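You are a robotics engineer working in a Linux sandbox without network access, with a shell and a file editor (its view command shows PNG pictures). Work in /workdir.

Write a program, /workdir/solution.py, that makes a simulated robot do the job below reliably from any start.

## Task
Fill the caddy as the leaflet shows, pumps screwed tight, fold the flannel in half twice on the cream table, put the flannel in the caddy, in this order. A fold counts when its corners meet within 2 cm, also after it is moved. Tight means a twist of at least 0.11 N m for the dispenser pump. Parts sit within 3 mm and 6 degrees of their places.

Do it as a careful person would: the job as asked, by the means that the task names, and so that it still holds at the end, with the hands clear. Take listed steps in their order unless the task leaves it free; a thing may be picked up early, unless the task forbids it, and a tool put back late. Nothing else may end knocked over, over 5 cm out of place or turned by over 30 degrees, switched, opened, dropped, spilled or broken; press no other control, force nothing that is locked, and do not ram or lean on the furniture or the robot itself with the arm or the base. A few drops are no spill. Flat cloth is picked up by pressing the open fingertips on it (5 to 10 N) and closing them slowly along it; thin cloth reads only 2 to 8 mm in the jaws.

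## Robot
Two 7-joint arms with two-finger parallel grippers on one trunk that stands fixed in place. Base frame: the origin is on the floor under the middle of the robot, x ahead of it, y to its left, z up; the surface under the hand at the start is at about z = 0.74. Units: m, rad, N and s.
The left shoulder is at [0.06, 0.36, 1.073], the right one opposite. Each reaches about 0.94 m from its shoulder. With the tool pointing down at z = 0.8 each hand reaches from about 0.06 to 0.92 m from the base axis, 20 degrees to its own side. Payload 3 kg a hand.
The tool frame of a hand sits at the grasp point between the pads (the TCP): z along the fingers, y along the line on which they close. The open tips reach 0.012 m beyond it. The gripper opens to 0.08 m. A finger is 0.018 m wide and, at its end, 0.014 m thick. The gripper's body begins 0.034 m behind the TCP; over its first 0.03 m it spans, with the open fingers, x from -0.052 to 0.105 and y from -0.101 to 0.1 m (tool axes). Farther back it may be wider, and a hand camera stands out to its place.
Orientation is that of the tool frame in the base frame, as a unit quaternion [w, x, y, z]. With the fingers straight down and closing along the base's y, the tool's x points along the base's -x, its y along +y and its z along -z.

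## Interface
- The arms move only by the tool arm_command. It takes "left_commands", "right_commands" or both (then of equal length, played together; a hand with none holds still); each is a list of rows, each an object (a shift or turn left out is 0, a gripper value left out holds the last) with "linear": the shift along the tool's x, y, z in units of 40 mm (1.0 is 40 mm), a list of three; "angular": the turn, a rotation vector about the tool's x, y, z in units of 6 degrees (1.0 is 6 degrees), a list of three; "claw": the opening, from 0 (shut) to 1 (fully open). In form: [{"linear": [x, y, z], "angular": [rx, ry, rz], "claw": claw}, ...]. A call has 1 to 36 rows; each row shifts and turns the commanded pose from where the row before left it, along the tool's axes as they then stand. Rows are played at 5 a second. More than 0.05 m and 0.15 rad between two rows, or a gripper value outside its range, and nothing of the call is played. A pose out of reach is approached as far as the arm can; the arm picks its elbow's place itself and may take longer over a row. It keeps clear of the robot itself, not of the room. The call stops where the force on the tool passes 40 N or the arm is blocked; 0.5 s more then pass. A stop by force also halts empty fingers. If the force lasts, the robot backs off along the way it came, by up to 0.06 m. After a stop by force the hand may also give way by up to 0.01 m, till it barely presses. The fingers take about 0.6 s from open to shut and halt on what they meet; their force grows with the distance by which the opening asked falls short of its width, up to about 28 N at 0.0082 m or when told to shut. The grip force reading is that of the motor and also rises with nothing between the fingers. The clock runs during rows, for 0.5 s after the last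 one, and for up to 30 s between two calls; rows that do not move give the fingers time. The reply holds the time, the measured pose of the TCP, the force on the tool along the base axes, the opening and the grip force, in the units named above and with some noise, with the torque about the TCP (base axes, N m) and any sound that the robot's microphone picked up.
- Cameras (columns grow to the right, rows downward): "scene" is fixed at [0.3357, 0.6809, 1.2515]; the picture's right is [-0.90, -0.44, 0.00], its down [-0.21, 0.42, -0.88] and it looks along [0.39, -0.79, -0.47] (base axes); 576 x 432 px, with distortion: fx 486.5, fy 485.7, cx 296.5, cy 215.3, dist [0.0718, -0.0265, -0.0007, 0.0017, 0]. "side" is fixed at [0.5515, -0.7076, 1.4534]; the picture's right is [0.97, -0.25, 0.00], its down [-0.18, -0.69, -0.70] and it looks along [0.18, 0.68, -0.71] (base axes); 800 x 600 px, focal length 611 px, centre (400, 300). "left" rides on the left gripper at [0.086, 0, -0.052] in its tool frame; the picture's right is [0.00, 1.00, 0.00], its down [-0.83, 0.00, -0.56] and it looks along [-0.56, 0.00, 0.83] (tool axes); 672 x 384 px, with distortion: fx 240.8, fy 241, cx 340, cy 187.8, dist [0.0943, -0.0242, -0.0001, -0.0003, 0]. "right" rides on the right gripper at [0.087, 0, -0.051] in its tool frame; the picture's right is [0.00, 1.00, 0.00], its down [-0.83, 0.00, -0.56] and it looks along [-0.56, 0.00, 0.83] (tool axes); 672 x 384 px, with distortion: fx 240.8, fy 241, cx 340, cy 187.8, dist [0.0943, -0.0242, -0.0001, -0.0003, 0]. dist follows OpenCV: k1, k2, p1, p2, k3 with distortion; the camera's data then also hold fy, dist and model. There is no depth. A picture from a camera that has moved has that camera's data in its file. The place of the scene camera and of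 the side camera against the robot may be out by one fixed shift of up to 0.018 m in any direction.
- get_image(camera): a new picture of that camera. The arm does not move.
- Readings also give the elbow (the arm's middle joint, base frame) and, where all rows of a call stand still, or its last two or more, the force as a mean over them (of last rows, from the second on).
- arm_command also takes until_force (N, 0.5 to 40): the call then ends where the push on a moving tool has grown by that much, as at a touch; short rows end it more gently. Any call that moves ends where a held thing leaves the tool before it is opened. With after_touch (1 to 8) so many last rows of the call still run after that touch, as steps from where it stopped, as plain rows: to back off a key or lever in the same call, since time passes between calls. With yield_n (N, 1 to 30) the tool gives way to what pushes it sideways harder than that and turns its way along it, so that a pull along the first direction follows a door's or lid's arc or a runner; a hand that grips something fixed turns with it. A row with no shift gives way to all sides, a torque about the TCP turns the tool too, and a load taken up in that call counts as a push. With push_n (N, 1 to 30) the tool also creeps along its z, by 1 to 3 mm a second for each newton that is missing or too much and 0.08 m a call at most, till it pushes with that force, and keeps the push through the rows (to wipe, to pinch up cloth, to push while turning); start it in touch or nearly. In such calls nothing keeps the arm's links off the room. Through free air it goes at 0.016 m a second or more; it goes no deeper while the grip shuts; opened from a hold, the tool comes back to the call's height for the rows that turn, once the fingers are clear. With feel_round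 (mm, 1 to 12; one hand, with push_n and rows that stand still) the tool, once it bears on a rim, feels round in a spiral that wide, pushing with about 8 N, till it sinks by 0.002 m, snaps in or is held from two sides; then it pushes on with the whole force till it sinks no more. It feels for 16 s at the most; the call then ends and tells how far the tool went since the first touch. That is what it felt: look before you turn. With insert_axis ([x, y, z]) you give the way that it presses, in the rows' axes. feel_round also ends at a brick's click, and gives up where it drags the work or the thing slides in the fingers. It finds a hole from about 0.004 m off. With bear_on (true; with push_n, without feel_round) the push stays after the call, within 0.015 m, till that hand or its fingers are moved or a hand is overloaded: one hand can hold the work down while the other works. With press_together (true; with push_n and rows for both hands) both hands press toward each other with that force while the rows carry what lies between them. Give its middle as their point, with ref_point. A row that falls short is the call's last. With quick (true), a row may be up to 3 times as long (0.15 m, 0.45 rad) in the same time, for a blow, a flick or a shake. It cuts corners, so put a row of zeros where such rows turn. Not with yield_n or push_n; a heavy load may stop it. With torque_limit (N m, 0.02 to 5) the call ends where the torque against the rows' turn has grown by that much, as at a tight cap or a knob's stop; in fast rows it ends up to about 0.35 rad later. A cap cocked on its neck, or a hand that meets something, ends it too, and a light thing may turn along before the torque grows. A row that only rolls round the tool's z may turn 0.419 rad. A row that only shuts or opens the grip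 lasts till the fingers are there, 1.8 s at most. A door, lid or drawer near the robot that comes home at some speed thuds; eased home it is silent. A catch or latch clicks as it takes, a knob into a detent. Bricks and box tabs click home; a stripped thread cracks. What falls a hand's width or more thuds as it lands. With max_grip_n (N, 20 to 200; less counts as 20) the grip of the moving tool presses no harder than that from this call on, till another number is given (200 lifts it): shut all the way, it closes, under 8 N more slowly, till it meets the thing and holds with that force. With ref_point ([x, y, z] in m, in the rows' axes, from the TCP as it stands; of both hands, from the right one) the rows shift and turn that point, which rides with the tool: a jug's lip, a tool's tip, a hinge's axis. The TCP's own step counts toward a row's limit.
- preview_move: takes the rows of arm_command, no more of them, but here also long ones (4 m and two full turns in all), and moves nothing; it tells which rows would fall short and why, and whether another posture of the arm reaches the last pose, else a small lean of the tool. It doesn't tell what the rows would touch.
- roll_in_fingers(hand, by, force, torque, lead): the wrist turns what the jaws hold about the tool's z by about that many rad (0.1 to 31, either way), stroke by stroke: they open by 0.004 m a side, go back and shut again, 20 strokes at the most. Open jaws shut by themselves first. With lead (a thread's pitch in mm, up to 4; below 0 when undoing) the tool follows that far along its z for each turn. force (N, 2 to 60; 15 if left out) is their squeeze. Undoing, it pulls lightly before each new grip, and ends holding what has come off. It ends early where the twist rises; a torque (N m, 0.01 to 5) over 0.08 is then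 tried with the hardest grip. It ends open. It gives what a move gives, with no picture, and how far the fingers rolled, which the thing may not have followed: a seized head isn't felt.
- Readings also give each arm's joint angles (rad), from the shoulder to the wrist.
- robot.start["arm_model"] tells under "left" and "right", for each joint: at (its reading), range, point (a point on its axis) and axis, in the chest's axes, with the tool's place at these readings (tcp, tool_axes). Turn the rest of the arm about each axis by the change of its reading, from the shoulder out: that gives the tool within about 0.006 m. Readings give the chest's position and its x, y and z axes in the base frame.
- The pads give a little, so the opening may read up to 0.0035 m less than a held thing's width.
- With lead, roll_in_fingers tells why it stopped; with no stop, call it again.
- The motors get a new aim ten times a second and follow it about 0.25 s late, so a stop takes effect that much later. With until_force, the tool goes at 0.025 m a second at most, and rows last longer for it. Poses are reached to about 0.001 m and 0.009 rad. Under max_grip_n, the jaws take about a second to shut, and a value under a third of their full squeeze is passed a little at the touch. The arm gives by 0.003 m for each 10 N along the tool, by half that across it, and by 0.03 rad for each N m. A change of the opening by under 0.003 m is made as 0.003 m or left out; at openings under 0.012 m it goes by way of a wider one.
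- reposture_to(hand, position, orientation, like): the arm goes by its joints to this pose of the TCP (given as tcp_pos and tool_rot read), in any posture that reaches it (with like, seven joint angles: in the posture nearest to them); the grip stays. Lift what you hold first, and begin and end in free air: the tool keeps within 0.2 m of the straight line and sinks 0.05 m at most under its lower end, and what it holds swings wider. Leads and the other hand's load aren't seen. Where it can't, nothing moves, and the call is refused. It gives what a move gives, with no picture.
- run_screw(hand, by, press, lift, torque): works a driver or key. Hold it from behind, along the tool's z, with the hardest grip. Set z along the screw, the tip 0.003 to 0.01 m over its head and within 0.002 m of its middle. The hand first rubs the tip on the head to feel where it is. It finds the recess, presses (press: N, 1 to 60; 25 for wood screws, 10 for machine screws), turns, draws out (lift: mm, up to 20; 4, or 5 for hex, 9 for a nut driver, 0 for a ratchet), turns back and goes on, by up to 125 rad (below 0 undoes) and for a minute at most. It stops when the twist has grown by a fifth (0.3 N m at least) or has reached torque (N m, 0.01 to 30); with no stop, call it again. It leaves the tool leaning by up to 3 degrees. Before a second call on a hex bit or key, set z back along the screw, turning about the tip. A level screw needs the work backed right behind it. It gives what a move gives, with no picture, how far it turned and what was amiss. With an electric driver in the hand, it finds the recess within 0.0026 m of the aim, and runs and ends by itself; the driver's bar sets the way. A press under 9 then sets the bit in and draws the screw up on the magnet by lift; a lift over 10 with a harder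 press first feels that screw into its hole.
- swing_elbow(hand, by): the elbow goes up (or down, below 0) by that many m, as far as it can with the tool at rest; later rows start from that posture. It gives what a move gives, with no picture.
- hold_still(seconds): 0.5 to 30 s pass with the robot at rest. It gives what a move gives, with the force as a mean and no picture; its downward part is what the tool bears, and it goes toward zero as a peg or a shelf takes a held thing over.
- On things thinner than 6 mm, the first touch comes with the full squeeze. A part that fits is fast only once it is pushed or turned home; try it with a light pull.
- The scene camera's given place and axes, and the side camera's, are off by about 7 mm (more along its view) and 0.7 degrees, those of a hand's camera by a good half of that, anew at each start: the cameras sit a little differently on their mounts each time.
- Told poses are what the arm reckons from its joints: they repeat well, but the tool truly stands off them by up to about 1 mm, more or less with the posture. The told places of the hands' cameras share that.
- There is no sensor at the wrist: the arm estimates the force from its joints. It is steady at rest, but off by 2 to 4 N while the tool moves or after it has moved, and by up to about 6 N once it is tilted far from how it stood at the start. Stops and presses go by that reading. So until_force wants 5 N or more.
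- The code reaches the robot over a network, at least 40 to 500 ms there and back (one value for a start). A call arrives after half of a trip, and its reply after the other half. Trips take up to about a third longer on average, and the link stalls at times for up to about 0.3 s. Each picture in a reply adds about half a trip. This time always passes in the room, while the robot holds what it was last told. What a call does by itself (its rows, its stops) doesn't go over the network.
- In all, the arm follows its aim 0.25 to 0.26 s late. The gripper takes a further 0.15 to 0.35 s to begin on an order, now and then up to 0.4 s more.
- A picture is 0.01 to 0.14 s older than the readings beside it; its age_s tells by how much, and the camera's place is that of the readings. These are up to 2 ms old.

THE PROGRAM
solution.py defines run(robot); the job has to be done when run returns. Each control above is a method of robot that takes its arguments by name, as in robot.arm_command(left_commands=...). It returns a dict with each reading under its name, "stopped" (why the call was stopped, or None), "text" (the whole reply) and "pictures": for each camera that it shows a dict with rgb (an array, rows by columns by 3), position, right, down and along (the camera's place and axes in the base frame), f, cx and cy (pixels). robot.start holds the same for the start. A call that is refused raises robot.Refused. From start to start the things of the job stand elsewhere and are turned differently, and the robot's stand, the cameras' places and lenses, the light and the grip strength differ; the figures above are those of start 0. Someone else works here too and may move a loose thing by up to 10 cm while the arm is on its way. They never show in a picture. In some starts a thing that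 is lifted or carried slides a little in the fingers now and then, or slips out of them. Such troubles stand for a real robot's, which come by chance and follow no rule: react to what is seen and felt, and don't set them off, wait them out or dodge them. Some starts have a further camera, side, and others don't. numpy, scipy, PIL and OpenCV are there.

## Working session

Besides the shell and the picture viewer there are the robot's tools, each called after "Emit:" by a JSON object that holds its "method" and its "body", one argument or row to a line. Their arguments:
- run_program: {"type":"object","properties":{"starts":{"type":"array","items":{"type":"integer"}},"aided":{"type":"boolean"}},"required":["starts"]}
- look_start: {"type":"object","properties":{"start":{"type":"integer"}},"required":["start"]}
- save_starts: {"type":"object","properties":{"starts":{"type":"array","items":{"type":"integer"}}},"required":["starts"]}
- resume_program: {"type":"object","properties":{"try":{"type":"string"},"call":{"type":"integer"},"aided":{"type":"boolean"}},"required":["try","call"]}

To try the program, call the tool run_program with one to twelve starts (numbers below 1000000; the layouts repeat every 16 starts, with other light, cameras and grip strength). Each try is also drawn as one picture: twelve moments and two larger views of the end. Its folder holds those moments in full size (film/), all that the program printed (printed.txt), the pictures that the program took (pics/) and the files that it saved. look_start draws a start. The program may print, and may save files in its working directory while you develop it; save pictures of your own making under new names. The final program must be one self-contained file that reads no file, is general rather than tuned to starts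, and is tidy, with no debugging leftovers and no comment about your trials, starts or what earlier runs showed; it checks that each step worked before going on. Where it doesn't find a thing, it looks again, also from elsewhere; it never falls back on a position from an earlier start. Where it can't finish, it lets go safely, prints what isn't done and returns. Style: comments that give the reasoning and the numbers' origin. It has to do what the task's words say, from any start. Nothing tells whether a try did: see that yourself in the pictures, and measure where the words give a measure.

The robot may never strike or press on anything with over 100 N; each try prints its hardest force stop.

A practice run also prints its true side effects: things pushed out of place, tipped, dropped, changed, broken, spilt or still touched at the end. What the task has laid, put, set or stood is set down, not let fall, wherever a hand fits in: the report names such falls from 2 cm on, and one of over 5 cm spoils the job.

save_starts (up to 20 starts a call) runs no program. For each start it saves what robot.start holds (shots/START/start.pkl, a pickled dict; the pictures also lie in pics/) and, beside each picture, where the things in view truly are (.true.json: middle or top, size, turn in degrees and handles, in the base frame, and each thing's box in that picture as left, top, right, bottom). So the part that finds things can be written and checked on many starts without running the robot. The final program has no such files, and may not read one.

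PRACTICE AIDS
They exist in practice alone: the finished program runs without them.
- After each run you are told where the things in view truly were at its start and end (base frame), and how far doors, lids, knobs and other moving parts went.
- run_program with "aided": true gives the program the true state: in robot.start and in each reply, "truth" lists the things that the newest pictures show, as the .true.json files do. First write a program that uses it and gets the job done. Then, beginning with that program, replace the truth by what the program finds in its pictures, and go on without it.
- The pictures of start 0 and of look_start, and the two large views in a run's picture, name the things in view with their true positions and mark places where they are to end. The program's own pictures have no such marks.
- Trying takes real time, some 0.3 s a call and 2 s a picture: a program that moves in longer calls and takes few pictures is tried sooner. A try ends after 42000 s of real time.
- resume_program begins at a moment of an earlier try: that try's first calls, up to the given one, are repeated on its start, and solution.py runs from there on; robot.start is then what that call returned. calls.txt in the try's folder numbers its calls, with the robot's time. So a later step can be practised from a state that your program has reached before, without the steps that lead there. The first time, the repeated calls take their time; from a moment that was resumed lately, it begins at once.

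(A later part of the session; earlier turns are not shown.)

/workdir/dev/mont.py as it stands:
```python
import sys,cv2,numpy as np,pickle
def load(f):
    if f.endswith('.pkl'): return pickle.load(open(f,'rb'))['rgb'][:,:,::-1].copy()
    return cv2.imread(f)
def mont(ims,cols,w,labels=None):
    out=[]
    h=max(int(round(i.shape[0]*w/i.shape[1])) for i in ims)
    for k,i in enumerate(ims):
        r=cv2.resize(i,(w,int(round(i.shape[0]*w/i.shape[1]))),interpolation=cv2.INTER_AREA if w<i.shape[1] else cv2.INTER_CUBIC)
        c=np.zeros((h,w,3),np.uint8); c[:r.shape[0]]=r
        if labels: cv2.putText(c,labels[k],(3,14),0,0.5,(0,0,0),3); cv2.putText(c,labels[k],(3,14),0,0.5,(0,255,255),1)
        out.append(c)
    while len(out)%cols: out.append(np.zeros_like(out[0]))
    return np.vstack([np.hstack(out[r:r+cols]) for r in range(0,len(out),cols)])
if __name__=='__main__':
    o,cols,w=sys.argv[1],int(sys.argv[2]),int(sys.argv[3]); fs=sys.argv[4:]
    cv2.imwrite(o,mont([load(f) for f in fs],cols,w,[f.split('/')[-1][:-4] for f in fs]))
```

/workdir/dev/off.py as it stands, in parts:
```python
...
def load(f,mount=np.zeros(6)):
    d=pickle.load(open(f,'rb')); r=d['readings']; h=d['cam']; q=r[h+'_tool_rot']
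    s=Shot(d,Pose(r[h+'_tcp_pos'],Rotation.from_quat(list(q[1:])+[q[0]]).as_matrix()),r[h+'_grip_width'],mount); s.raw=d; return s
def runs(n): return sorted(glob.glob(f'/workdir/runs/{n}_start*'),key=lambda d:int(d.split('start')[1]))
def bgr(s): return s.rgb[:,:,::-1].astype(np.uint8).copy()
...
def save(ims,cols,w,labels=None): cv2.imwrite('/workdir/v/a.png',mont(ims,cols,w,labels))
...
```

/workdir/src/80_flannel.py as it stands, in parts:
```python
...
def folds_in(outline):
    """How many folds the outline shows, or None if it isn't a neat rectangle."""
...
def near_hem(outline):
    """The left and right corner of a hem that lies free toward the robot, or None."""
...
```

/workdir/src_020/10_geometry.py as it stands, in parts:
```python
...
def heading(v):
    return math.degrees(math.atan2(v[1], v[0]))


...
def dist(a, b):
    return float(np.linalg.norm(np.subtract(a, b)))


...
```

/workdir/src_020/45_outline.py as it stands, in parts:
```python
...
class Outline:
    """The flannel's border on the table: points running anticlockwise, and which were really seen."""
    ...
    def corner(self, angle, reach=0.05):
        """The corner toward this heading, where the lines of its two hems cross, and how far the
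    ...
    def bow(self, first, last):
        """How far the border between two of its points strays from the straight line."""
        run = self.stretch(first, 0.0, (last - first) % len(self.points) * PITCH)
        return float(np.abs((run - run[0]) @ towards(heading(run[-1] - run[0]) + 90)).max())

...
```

```bash
cd /workdir; grep -v "shot" runs/025_start37/log.txt | cut -c1-170 | head -24; tail -22 runs/025_start37/rows.txt | cut -c1-120; cat > /tmp/m.py <<'EOF'
from off import *
d='/workdir/runs/025_start37/'; fs=sorted(glob.glob(d+'shot_0*.pkl'))[8:]
save([bgr(load(f)) for f in fs],3,480,[f[-7:-4] for f in fs])
EOF
./py /tmp/m.py
```

```text
SLACK -3
#44 t=86.8 left hand out of reach, approached as far as the arm can: row 17 (row 17: the arm is stretched; short by 0.017 m and 0.122 rad)
#47 t=95.8 left hand out of reach, approached as far as the arm can: row 17 (row 17: the arm is stretched; short by 0.017 m and 0.122 rad)
Traceback (most recent call last):
  File "solution.py", line 2112, in run
    retried(F.fold,F.put_down,2); o,yaw,g=state(F,'fold'); out.append(g)
    ~~~~~~~^^^^^^^^^^^^^^^^^^^^^
  File "solution.py", line 25, in retried
    return step()
  File "solution.py", line 1934, in fold
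    self.spread(*near_hem(outline))
    ~~~~~~~~~~~^^^^^^^^^^^^^^^^^^^^
  File "solution.py", line 1860, in spread
    half = self.take_hem(left, right) + 0.003
           ~~~~~~~~~~~~~^^^^^^^^^^^^^
  File "solution.py", line 1830, in take_hem
    self.arms.insist(self.arms.move(
    ~~~~~~~~~~~~~~~~^^^^^^^^^^^^^^^^
  File "solution.py", line 880, in insist
    raise Trouble(self.stopped or 'an arm fell short of its aim')
#19 t=30.1 arm_ l11 p=[0.4999, 0.3602, 1.0305] F=[-0.5, -0.4, -0.5] w=0.0801 g=0.0 j=[-0.321, -0.288, 0.312, 2.482, 0.10
#20 t=31.9 arm_ l6 p=[0.6603, 0.2809, 1.019] F=[-0.3, 0.0, -0.2] w=0.0801 g=0.0 j=[-0.239, 0.239, 0.396, 1.915, -0.11, 1
#22 t=34.8 arm_ l10 p=[0.7084, 0.3758, 0.831] F=[-0.6, 0.0, -0.2] w=0.04 g=0.2 j=[-0.391, 0.674, 0.396, 1.812, -0.368, 0
#24 t=36.3 arm_ l3 p=[0.7088, 0.3742, 0.7678] F=[0.7, -0.6, -0.7] w=0.04 g=0.1 j=[-0.346, 0.798, 0.34, 1.777, -0.421, 0.
#25 t=37.5 arm_ l3 p=[0.7097, 0.375, 0.7561] F=[-0.3, -1.2, 5.7] w=0.0403 g=0.4 j=[-0.344, 0.829, 0.335, 1.756, -0.417, 
#26 t=45.4 arm_ l8 p=[0.7113, 0.3761, 0.7596] F=[1.0, 1.5, 10.2] w=0.0081 g=17.3 j=[-0.344, 0.82, 0.333, 1.759, -0.419, 
#27 t=51.2 arm_ l26 p=[0.6614, 0.0257, 0.7658] F=[-0.2, 0.4, -0.3] w=0.0044 g=35.0 j=[0.84, 0.913, -0.386, 1.578, 0.457,
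#28 t=52.6 arm_ l1 p=[0.6614, 0.0254, 0.7661] F=[-0.5, 0.1, -0.4] w=0.0598 g=0.0 j=[0.838, 0.911, -0.384, 1.578, 0.457, 
#29 t=56.7 arm_ l17 p=[0.6591, 0.1357, 1.0208] F=[0.1, -0.5, -0.3] w=0.0798 g=0.1 j=[0.593, 0.328, -0.262, 1.773, 0.103,
#31 t=59.7 arm_ l11 p=[0.6368, 0.2488, 0.8399] F=[-1.0, -0.3, -0.1] w=0.0499 g=0.1 j=[0.297, 0.468, -0.105, 2.08, 0.086,
#34 t=61.3 arm_ l3 p=[0.6312, 0.2521, 0.7629] F=[-0.3, -0.6, 0.2] w=0.0499 g=0.0 j=[0.281, 0.623, -0.084, 2.101, 0.059, 
#35 t=62.6 arm_ l3 p=[0.6316, 0.2522, 0.7544] F=[-0.9, -0.5, 4.8] w=0.0499 g=0.1 j=[0.269, 0.646, -0.072, 2.091, 0.066, 
#36 t=65.4 arm_ l9 p=[0.651, 0.2547, 0.7552] F=[-3.7, -0.8, 4.6] w=0.006 g=16.9 j=[0.321, 0.672, -0.129, 2.098, 0.033, 0
#37 t=66.4 arm_ l2 p=[0.651, 0.2547, 0.7552] F=[-3.7, -1.2, 4.9] w=0.006 g=16.5 j=[0.321, 0.672, -0.127, 2.096, 0.033, 0
#38 t=67.9 arm_ l2 p=[0.6518, 0.2561, 0.777] F=[-0.5, -0.4, -1.7] w=0.0052 g=35.7 j=[0.323, 0.618, -0.134, 2.115, 0.024,
#39 t=72.6 arm_ l20 p=[0.5183, 0.249, 0.9708] F=[0.3, -3.5, -0.7] w=0.0052 g=34.3 j=[0.342, -0.087, -0.103, 2.456, -0.01
#40 t=76.8 arm_ l17 p=[0.8395, 0.2481, 0.7827] F=[-2.1, -2.6, -3.1] w=0.0052 g=35.2 j=[0.264, 1.005, -0.136, 1.487, 0.05
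#41 t=78.3 arm_ l1 p=[0.8392, 0.249, 0.7827] F=[-2.5, -0.7, -3.3] w=0.0499 g=0.0 j=[0.262, 1.005, -0.136, 1.491, 0.054, 
#42 t=82.5 arm_ l17 p=[0.6588, 0.1365, 1.0194] F=[-0.9, -0.4, -0.7] w=0.0798 g=0.1 j=[0.857, 0.368, -0.562, 1.775, 0.223
#44 t=86.8 arm_ l18 p=[0.8565, 0.2279, 0.8504] F=[-0.1, -1.7, -0.5] w=0.0499 g=0.0 j=[0.199, 1.346, -0.124, 0.456, 0.122
#45 t=91.5 arm_ l19 p=[0.6603, 0.132, 1.0206] F=[0.5, 0.1, -1.4] w=0.0798 g=0.0 j=[0.724, 0.353, -0.407, 1.759, 0.159, 1
#47 t=95.8 arm_ l18 p=[0.8555, 0.2286, 0.8497] F=[-0.3, 0.0, -1.1] w=0.0499 g=0.0 j=[0.164, 1.339, -0.002, 0.468, -0.002
```

View /workdir/v/a.png

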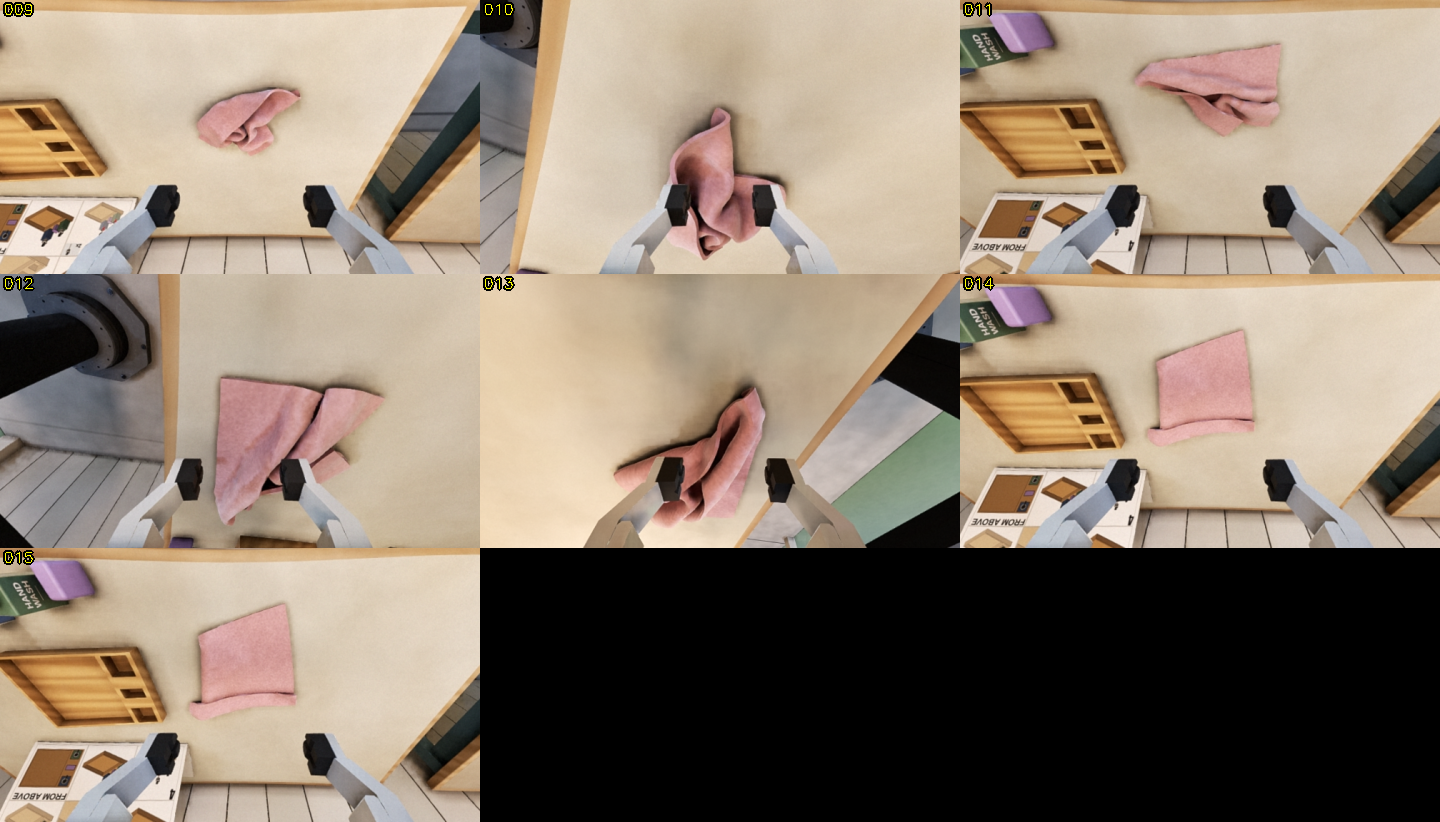

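```bash
cd /workdir; cat > /tmp/h.py <<'EOF'
from off import *
out=[]
for b in ('018','020','023','024','025'):
  for d in runs(b):
    if not os.path.exists(d+'/mounts.pkl'): continue
    m=pickle.load(open(d+'/mounts.pkl','rb'))
    for f in sorted(glob.glob(d+'/shot_*.pkl')):
        r=pickle.load(open(f,'rb'))
        p=r['readings']['left_tcp_pos']
        if r['cam']!='left' or abs(p[2]-1.02)>0.004 or abs(p[0]-0.66)>0.004: continue
        s=load(f,m['left'])
        try: o=Outline(s)
        except Trouble: continue
        if folds_in(o) in (1,2) or o.seen.mean()<0.97: continue
        (l,lf),(rr,rf)=o.corner(135),o.corner(-135)
        if max(lf,rf)<0.005 and 0.265<dist(l,rr)<0.295 and o.area>0.055: continue
        h=near_hem(o)
        if h is None: continue
        i,j=(int(np.argmin(np.linalg.norm(o.points-c,axis=1))) for c in h)
        t=r['readings'].get('truth'); t=t['things'] if isinstance(t,dict) else t
        c=np.array([x for x in t if x['name']=='flannel'][0]['own_corners'])[:,:2]
        e=[np.linalg.norm(c-q,axis=1).min() for q in h]
        out.append((o.bow(i,j),d[14:],f[-7:-4],dist(*h),heading(h[0]-h[1])-90,h[0][0],h[1][0],*e))
out.sort()
for x in out[::6]+out[-9:]: print('bow %.3f %s %s len %.3f inw %.0f x %.2f %.2f err %.3f %.3f'%x)
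print(len(out))
EOF
./py /tmp/h.py
```

```text
bow 0.003 023_start48 014 len 0.241 inw 11 x 0.61 0.66 err 0.004 0.035
bow 0.013 023_start16 011 len 0.268 inw 7 x 0.62 0.65 err 0.001 0.010
bow 0.016 024_start37 011 len 0.269 inw 7 x 0.62 0.65 err 0.002 0.006
bow 0.019 018_start0 010 len 0.270 inw 11 x 0.61 0.66 err 0.004 0.016
bow 0.020 024_start21 011 len 0.268 inw 10 x 0.62 0.66 err 0.002 0.017
bow 0.021 020_start112 044 len 0.255 inw 2 x 0.62 0.63 err 0.000 0.001
bow 0.023 018_start21 010 len 0.277 inw 10 x 0.62 0.67 err 0.002 0.017
bow 0.023 024_start0 011 len 0.258 inw 2 x 0.62 0.63 err 0.003 0.003
bow 0.025 018_start52 010 len 0.279 inw 8 x 0.63 0.67 err 0.001 0.021
bow 0.028 020_start118 041 len 0.269 inw 11 x 0.62 0.67 err 0.001 0.025
bow 0.115 020_start118 054 len 0.277 inw -26 x 0.76 0.64 err 0.068 0.072
bow 0.029 020_start118 044 len 0.268 inw 12 x 0.62 0.67 err 0.001 0.025
bow 0.030 025_start52 011 len 0.278 inw 6 x 0.64 0.67 err 0.001 0.019
bow 0.031 018_start36 010 len 0.247 inw 2 x 0.62 0.62 err 0.003 0.003
bow 0.115 020_start118 054 len 0.277 inw -26 x 0.76 0.64 err 0.068 0.072
bow 0.115 020_start118 051 len 0.277 inw -26 x 0.76 0.64 err 0.068 0.071
bow 0.117 020_start118 048 len 0.282 inw -26 x 0.76 0.64 err 0.066 0.072
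bow 0.127 020_start118 056 len 0.275 inw -22 x 0.74 0.64 err 0.062 0.073
bow 0.147 025_start37 014 len 0.285 inw -39 x 0.87 0.69 err 0.046 0.103
bow 0.149 025_start37 015 len 0.285 inw -39 x 0.87 0.69 err 0.046 0.104
66
```

```bash
cd /workdir; ls; ls src dev; wc -l src/*.py; cat src/80_flannel.py
```

```text
__pycache__
dev
pics
py
runs
shots
solution.py
src
src_011
src_013
src_016
src_017
src_019
src_020
start0
v
dev:
cal.py
cam.py
e1.py
e10.py
e11.py
e12.py
e13.py
e14.py
e15.py
e2.py
e3.py
e4.py
e5.py
e6.py
e7.py
e8.py
e9.py
fake.py
lib0.py
mont.py
mounts.pkl
off.py
plan.py
pumpfit.py
r1.py
r2.py
r3.py
shrink.py
sim.py
simcloth.py
simfall.py
simrect.py
spy.py
tab.py
top.py
tops.py

src:
00_head.py
10_geometry.py
20_things.py
30_pictures.py
40_fitting.py
45_outline.py
50_motion.py
60_scene.py
65_planning.py
67_sliding.py
70_filling.py
80_flannel.py
90_run.py
    31 src/00_head.py
   109 src/10_geometry.py
   158 src/20_things.py
   142 src/30_pictures.py
   170 src/40_fitting.py
   103 src/45_outline.py
   176 src/50_motion.py
   180 src/60_scene.py
   126 src/65_planning.py
   104 src/67_sliding.py
   348 src/70_filling.py
   346 src/80_flannel.py
    39 src/90_run.py
  2032 total
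# ---------------------------------------------------------------------------------------------
# Folding the flannel
# ---------------------------------------------------------------------------------------------
# How an edge of 1, 2 or 4 layers is pinched: the opening; the outer finger's gap from the edge;
# how much higher the inner fingertip stands, which is the cloth's pressed thickness; the most lean.
PINCHES = {1: (0.05, 0.009, 0.0035, 20), 2: (0.058, 0.009, 0.0065, 20), 4: (0.078, 0.011, 0.012, 9)}
HELD = 0.0015           # each layer keeps the shut jaws at least so far apart
FINGER = 0.014          # a fingertip's thickness
LINE = 0.135            # the y about which the flannel is spread: both arms reach far enough there
# In the second fold the upper layer becomes the inner one, whose way round the bend is about so much
# shorter. So it is laid with a wave that takes up this length, else its corners would stick out.
SLACK = 0.021
TURN = 0.0
ABREAST = 0.222         # the two hands can't come nearer to each other than this
CARRY_AT = 0.058        # the folded flannel is carried by its near edge, so far from the loose corners
# The outline after 0, 1 and 2 folds: its short side (from, to) and its long side (from, to). The
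# upper bounds are passed where the corners lie more than about 2 cm apart.
SHAPES = [(0.265, 0.3, 0.265, 0.3), (0.125, 0.153, 0.27, 0.303), (0.12, 0.153, 0.13, 0.164)]


def jaw(xy, z, inward, side, lean=0.0, slant=0.0):
    """The pose for an edge: closing along the heading `inward`, the camera to that side of it (1: left).
    The fingers `lean` inward and `slant` along the edge, the way the camera looks."""
    return Pose(at(xy, z), tool(inward - 90 * side, lean, inward) @ rotation([0.0, -math.radians(slant), 0.0]))


def folds_in(outline):
    """How many folds the outline shows, or None if it isn't a neat rectangle."""
    short, long = outline.sides
    for folds, (a, b, c, d) in enumerate(SHAPES):
        if a < short < b and c < long < d and outline.area > 0.84 * short * long:
            return folds
    return None


def near_hem(outline):
    """The left and right corner of a hem that lies free toward the robot, or None."""
    found = []
    for (i, _, _), (j, _, _) in itertools.permutations(outline.tips(), 2):
        left, right = outline.points[i], outline.points[j]
        inward = wrap(heading(left - right) - 90)
        if 0.225 < dist(left, right) < 0.295 and abs(inward) < 40 and (outline.middle - left) @ towards(inward) > 0:
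            found.append((outline.bow(i, j) + 0.3 * abs(dist(left, right) - SIDE), (left, right)))
    return min(found, key=lambda hem: hem[0], default=(0, None))[1]


class Folding:
    """The flannel is spread and folded by both hands, watched by the left one's camera."""

    def __init__(self, arms, scene):
        self.arms, self.scene = arms, scene
        self.left, self.right = arms.hands
        self.sides = {self.left: 1, self.right: -1}
        self.last_y = 0.27      # where to look for it first: it lies to the left of the caddy
        self.folds = 0
        self.holders = []       # the hands that have shut on it
        self.history = []       # where its middle lay before each step

    def overview(self):
        """The flannel's whole outline from above."""
        left, right = self.left, self.right
        for xy in ((0.66, self.last_y), (0.6, self.last_y), (0.63, 0.15), (0.63, 0.4), (0.63, -0.1)):
            self.arms.insist(self.arms.move({left: [left.overhead(left.pose), Pose(at(xy, 1.02), tool())],
                                             right: [right.overhead(right.pose), REST['right']]}, opening=WIDE, settle=1))
            with contextlib.suppress(Trouble):
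                outline = Outline(left.look(), LAYER * 2 ** self.folds)
                if outline.seen.mean() > 0.97:
                    self.last_y = outline.middle[1]
                    return outline
        raise Trouble('the flannel was not found')

    def keep_clear(self, outline):
        """Note where the flannel lies, so that the caddy isn't slid into it, and take the left hand away."""
        polygon = cv2.boxPoints(cv2.minAreaRect(outline.points.astype(np.float32))).astype(float)
        self.scene.heaps = [Thing(Body('flannel', 'pink', [Prism(polygon, 0.0, 0.04)]), Pose.standing(0, 0, 0))]
        self.left.travel(REST['left'])

    def carry(self, stages, layers=1, **options):
        """Move the hands that hold the flannel from stage to stage; they must still hold it then."""
        arrived = self.arms.move({hand: [stage[hand] for stage in stages] for hand in stages[0]}, **options)
        if any(hand.width < HELD * layers for hand in stages[0]):
            raise Trouble('the flannel is not between the fingers')
        self.arms.insist(arrived or not self.arms.stopped)

    def pinch(self, spots, layers):
        """Take the flannel by its edge. spots: {hand: (point on the edge, heading inward, side)}.

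        The inner fingertip presses on the cloth and stays put, so that the cloth doesn't shift. The
        outer one slides along the table and shoves the edge up against it. The hand leans so that
        both tips bear at once; aiming 3 to 6 mm too deep gives the 5 to 10 N a tip that this takes.
        """
        opening, gap, step, most_lean = PINCHES[layers]
        sink, shut = 0.002 + 0.001 * layers, 0.0045 * layers

        def stance(point, inward, side, width, slant):
            lean = min(math.degrees(math.asin(step / (width + FINGER))), most_lean)
            cos, sin = towards(lean)
            return jaw(point + towards(inward) * (opening - gap - cos * width / 2 - TIP * sin),
                       TABLE + sin * (width / 2 + FINGER) + TIP * cos - sink + slant * 1e-4, inward, side, lean, slant)

        widths = np.linspace(opening, shut, 1 + math.ceil((opening - shut) / 0.006))
        for slant in range(0, 25, 2):
            paths = {hand: [stance(*spot, width, slant) for width in widths] for hand, spot in spots.items()}
            if all(hand.stretch(pose) < 0.695 for hand, path in paths.items() for pose in path):
                break
        for hand, path in paths.items():
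            self.check_room(hand, path[0], opening)
        self.arms.insist(self.arms.move({hand: [path[0].shifted(UP * 0.05), path[0].shifted(UP * 0.012)]
                                         for hand, path in paths.items()}, opening=opening, settle=1))
        self.arms.insist(self.arms.move({hand: path[:1] for hand, path in paths.items()},
                                        speed=0.04, settle=1, pressing=True))
        self.holders = list(spots)
        # The fingers start a row later than the arm, so the first row only lifts a hair.
        paths = {hand: [path[0].shifted(UP * 0.0002)] + path[1:] for hand, path in paths.items()}
        if self.arms.play(paths, [*widths[1:], 0.0], pressing=True):
            self.arms.play({hand: [hand.aim] * 2 for hand in spots}, [None] * 2, pressing=True)
        else:
            self.arms.grip(list(spots), 0.0)
        self.carry([{hand: hand.aim.shifted(UP * 0.025) for hand in spots}], layers, speed=0.08)

    def check_room(self, hand, pose, opening):
        points = pose.points(gripper(opening))
        if hand.stretch(pose) > 0.7 or any(thing.gap(points) < LEAST_ROOM for thing in self.scene.known()):
            raise Trouble('the flannel lies where the hand cannot take it')

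    def let_go(self, inward, opening, share=1.0):
        """Open so that the finger on the `inward` side stays put, or by that share, and doesn't drag the cloth."""
        steps = np.array([1, 2, 3, 4, 4, 4]) / 4
        self.arms.play({hand: [hand.aim.shifted(at(-towards(angle) * share * opening / 2 * k, 0.0012 * k)) for k in steps]
                        for hand, angle in inward.items()}, [*(0.006 + opening * steps[:4]), None, None])
        self.holders = []

    def open_up(self, opening):
        self.arms.grip(self.holders, opening)
        self.holders = []

    def put_down(self):
        """After a trouble: lay down what a hand still holds, over the table, and let go."""
        holders, self.holders = [hand for hand in self.holders if hand.width > HELD], []
        if holders and min(hand.pose.p[2] for hand in holders) > TABLE + 0.08:
            hand = holders[0]
            other, side = next(other for other in self.sides if other is not hand), self.sides[hand]
            other.grip(WIDE)
            other.move(other.overhead(other.pose), REST[other.name])
            hand.move(hand.leaning(at(hand.pose.xy, 1.1), 0), hand.leaning([0.7, LINE + side * 0.15, 1.1], 0),
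                      hand.leaning([0.66, LINE - side * 0.1, TABLE + 0.03], 90 * side), speed=0.15)
            holders, self.folds = [hand], 0
        for hand in holders:
            hand.move(hand.pose.raised_to(TABLE + 0.032), speed=0.1)
            hand.grip(0.05)

    def drag_out(self, outline):
        """Take a heap by its sharpest near corner and drag that along the table's edge, past the
        middle. The cloth trails out behind it, with a hem toward the robot."""
        hand, options = self.left, []
        for k, angle, inward in outline.tips():
            tip = outline.points[k]
            pose = Pose(at(tip + towards(inward) * 0.023, TABLE + 0.0135), tool(heading(outline.middle - tip) + 6))
            options += [(angle + 400 * tip[0], tip, pose) for pose in (pose, pose.turned(180)) if hand.reaches(pose)][:1]
        if not options:
            raise Trouble('no corner of the flannel is within reach')
        _, tip, pose = min(options, key=lambda option: option[0])
        self.check_room(hand, pose, 0.04)
        hand.travel(pose.raised_to(TABLE + 0.09), 0.04)
        if np.linalg.norm(Outline(hand.look()).points - tip, axis=1).min() > 0.012:
            raise Trouble('the flannel is not where it was')
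        hand.move(pose.raised_to(TABLE + 0.028), settle=1)
        hand.move(pose, speed=0.04, settle=1, pressing=True)
        self.holders = [hand]
        # Rows that move a hair keep their 0.2 s, so the fingers close along the cloth in 1.2 s.
        if not self.arms.play({hand: [pose.shifted(UP * 0.0003 * (k % 2)) for k in range(8)]},
                              [*np.linspace(0.04, 0.0, 7)[1:], None, None], pressing=True):
            hand.grip(0.0)
        way = ((tip[0] - 0.022, tip[1] - 0.005, -30), (0.645, LINE + 0.195, 30),
               (0.645, LINE + 0.09, 80), (0.66, LINE - 0.11, 100))
        self.last_y = LINE
        self.carry([{hand: Pose([x, y, TABLE + 0.025], tool(yaw))} for x, y, yaw in way], speed=0.15)
        self.open_up(0.06)

    def take_hem(self, left, right, slack=0.0):
        """Pinch a hem near both its corners, after a close look at each. Returns half the hands' distance."""
        inward, across = heading(left - right) - 90, unit(left - right)
        self.arms.insist(self.arms.move(
            {hand: [jaw(corner - across * side * 0.022 + towards(inward) * 0.02, TABLE + 0.1, inward, side)]
             for (hand, side), corner in zip(self.sides.items(), (left, right))}, opening=0.05, settle=1))
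        seen = [Outline(hand.look()).corner(inward + side * 135)[0] for hand, side in self.sides.items()]
        if max(dist(seen[0], left), dist(seen[1], right)) > 0.06 or not 0.2 < dist(*seen) < 0.3:
            raise Trouble('the flannel is not where it was')
        left, right = seen
        inward, across = heading(left - right) - 90, unit(left - right)
        inset = float(np.clip((dist(left, right) - slack - ABREAST) / 2, 0.008, 0.025))
        self.pinch({hand: (corner - across * side * inset, inward, side)
                    for (hand, side), corner in zip(self.sides.items(), seen)}, 1)
        return dist(left, right) / 2 - inset

    def abreast(self, half, x, z, lean=0, y=None, inward=0):
        """Both hands side by side, leaning more where they must to reach."""
        poses = {}
        for hand, side in self.sides.items():
            xy = np.array([x, LINE if y is None else y]) + towards(inward + 90) * side * max(half, ABREAST / 2)
            pose = jaw(xy, z, inward, side, lean)
            poses[hand] = pose if hand.stretch(pose) < 0.695 else hand.leaning(pose.p, inward - 90 * side, least=lean)
        return poses

    def hang(self, half):
        """Let the flannel hang free just off the table's edge, where its creases fall out. Drawn
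        forward from there, it comes over the edge flat."""
        self.last_y = LINE
        self.carry([{hand: hand.pose.raised_to(TABLE + 0.13) for hand in self.sides}, self.abreast(half, 0.63, 1.04),
                    self.abreast(half, 0.52, 1.04), self.abreast(half, 0.52, 0.97)], speed=0.15, settle=2)

    def spread(self, left, right):
        half = self.take_hem(left, right) + 0.003
        self.hang(half)
        self.carry([self.abreast(half, 0.62, 0.93), self.abreast(half, 0.8, 0.8, 25), self.abreast(half, 0.84, 0.785, 30)],
                   speed=0.13)
        self.open_up(0.05)

    def first_fold(self, left, right):
        """Lay the flannel out from its hem till the other hem lies on the table, then bring the held
        one back onto that. The last 6 cm go by two looks at the lower corners."""
        half = self.take_hem(left, right, SLACK) + 0.0015
        self.hang(half)
        self.carry([self.abreast(half, 0.62, 0.93), self.abreast(half, 0.812, 0.84, 20), self.abreast(half, 0.715, 0.8)],
                   speed=0.12, settle=1)
        # Once let go, the pinched hem falls 37 mm in front of the TCP.
        for short, z in ((0.018, 0.778), (0.0, 0.775)):
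            left, right = (lower_corner(hand.look(), 0, -90 * side) for hand, side in self.sides.items())
            inward = heading(left - right) - 90
            if abs(dist(left, right) - SIDE) > 0.03 or abs(wrap(inward)) > 20:
                raise Trouble('the lower hem does not lie flat')
            x, y = (left + right) / 2 + towards(inward) * (0.037 + short)
            self.carry([self.abreast(half, x, z, 0, y, inward + TURN)], speed=0.07, settle=1)
        # The slack is pushed in last, when the crease has settled square, and at the end that is folded over.
        x, y = [x, y] - towards(inward + 90) * SLACK / 2
        self.carry([self.abreast(half - SLACK / 2, x, z, 0, y, inward + TURN)], speed=0.04, settle=1)
        self.let_go({hand: inward for hand in self.sides}, 0.045)
        self.folds = 1

    def second_fold(self, outline):
        """Take the left end by both layers, about midway, and lay it on the right end."""
        hand = self.left
        left, right = (outline.points[outline.farthest(angle)] for angle in (135, -135))
        inward = heading(right - left)
        ahead, back, depth = towards(inward + 90), -towards(inward), 0.06
        self.arms.insist(hand.move(jaw(left + ahead * depth - back * 0.02, TABLE + 0.11, inward, -1), opening=0.05, settle=1))
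        close = Outline(hand.look(), 2 * LAYER)
        corner = close.points[close.farthest(inward - 135)]
        if dist(corner, left) > 0.035:
            raise Trouble('the flannel is not where it was')
        self.pinch({hand: (close.edge_point(corner, ahead, depth, back), inward, -1)}, 2)

        def over(xy, z):
            return {hand: jaw(xy + ahead * depth, z, inward, -1)}

        # The pinched end falls 40 mm beyond the TCP once let go.
        middle = (corner + right) / 2
        self.carry([over(middle + back * 0.045, 0.835), over(middle - back * 0.005, 0.84),
                    over(right + back * 0.062, 0.797)], speed=0.1, settle=1)
        with contextlib.suppress(Trouble):
            seen = lower_corner(hand.look(), inward + 180, inward + 90)
            right = seen if dist(seen, right) < 0.03 else right
        self.carry([over(right + back * 0.04, 0.785)], speed=0.06, settle=1)
        self.let_go({hand: inward + 180}, 0.055, 0.7)
        hand.move(hand.pose.shifted(at(-back * 0.02, 0.05)), speed=0.08)
        self.folds = 2

    def fold(self):
        """Take the flannel, step by step as it is seen to lie, to two folds. Returns its outline then."""
        for _ in range(9):
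            outline = self.overview()
            folds = folds_in(outline)
            self.folds = folds if folds is not None and folds <= self.folds else 0
            (left, left_fault), (right, right_fault) = outline.corner(135), outline.corner(-135)
            if self.folds == 2:
                self.keep_clear(outline)
                return outline
            # What has failed twice on the flannel as it lies would fail again; dragging lays it anew.
            self.history.append(outline.middle)
            if len(self.history) > 2 and np.ptp(self.history[-3:], axis=0).max() < 0.002:
                self.drag_out(outline)
            elif self.folds == 1:
                self.second_fold(outline)
            elif max(left_fault, right_fault) < 0.005 and 0.265 < dist(left, right) < 0.295 and outline.area > 0.055:
                self.first_fold(left, right)
            elif near_hem(outline):
                self.spread(*near_hem(outline))
            else:
                self.drag_out(outline)
        raise Trouble('the flannel does not come to lie neatly')

    def lay_in_tray(self):
        """Carry the folded flannel by its near edge, close to the loose corners, so that the layers
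        can't shift. It is lowered onto the tray's far side and drawn back till it lies flat."""
        hand, scene = self.right, self.scene
        outline = self.fold()
        scene.relocate(scene.caddy)
        inward = wrap(outline.yaw, 90)
        ahead, leftward, depth = towards(inward), towards(inward + 90), CARRY_AT
        corner = outline.points[outline.farthest(inward - 135)]
        hand.travel(jaw(corner + leftward * depth + ahead * 0.03, TABLE + 0.11, inward, -1))
        close = Outline(hand.look(), 0.022)
        if dist(close.points[close.farthest(inward - 135)], corner) > 0.035:
            raise Trouble('the flannel is not where it was')
        edge = close.edge_point(close.points[close.farthest(inward - 135)], leftward, depth, -ahead)
        self.pinch({hand: (edge, inward, -1)}, 4)
        grip, final = edge + ahead * 0.06, scene.caddy.pose.yaw + 90
        away = towards(final)
        end = (scene.caddy.pose.points([TRAY_X, 0.004, 0.0]) + yawed(final - inward) @ at(grip - outline.middle, 0.0))[:2]

        def over(xy, z, angle=final):
            return {hand: hand.leaning(at(xy, z), angle + 90)}

        # At 1.04 m its lower edge passes over the pumps.
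        self.carry([over(grip + ahead * 0.03, 0.83, inward), over(grip + ahead * 0.05, 0.95, inward),
                    over(grip + ahead * 0.02, 1.04, inward)], 4, speed=0.1)
        self.carry([over(end + away * 0.05, 1.04), over(end + away * 0.09, 0.95), over(end + away * 0.09, 0.9)], 4,
                   speed=0.15, settle=3)
        self.carry([over(end + away * 0.085, 0.862), over(end + away * 0.012, 0.805), over(end, 0.795), over(end, 0.774)], 4,
                   speed=0.07, settle=1, pressing=True)
        self.open_in_tray(final)
        hand.move(hand.aim.shifted(UP * 0.06), speed=0.08)

    def open_in_tray(self, inward):
        """The inner fingertip stays put on the cloth, so that no layer springs back. The hand tips as
        it opens and so lifts the outer finger over the rim; where it can't reach for that, it rises."""
        hand, shares = self.right, np.linspace(0, 1, 9)
        widths = hand.width + (0.07 - hand.width) * shares
        tips = [np.array([0.0, -width / 2, TIP]) for width in widths]
        for lean in range(14, -1, -2):
            turns = [tipped(lean * share, inward + 180) @ hand.aim.R for share in shares]
            path = [Pose(hand.aim.points(tips[0]) - R @ tip, R) for R, tip in zip(turns, tips)]
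            if hand.stretch(path[-1]) < 0.697:
                break
        rise = max(TABLE + RIM + 0.003 - path[-1].points([0.0, widths[-1] / 2, TIP])[2], 0.0)
        path = [pose.shifted(UP * (0.0002 + rise * share)) for pose, share in zip(path, shares)]
        self.arms.play({hand: path + path[-1:]}, [*widths[1:], None, None], pressing=True)
        self.holders = []

    def check_in_tray(self):
        caddy = self.scene.caddy.pose
        outline = Outline(self.scene.view(caddy.points([TRAY_X, 0.0, 0.0])[:2], 0), FLOOR + 4 * LAYER)
        if dist(outline.middle, caddy.points([TRAY_X, 0.0, 0.0])[:2]) > 0.035 or outline.sides[1] > 0.19:
            raise Trouble('the flannel does not lie neatly in the tray')
```

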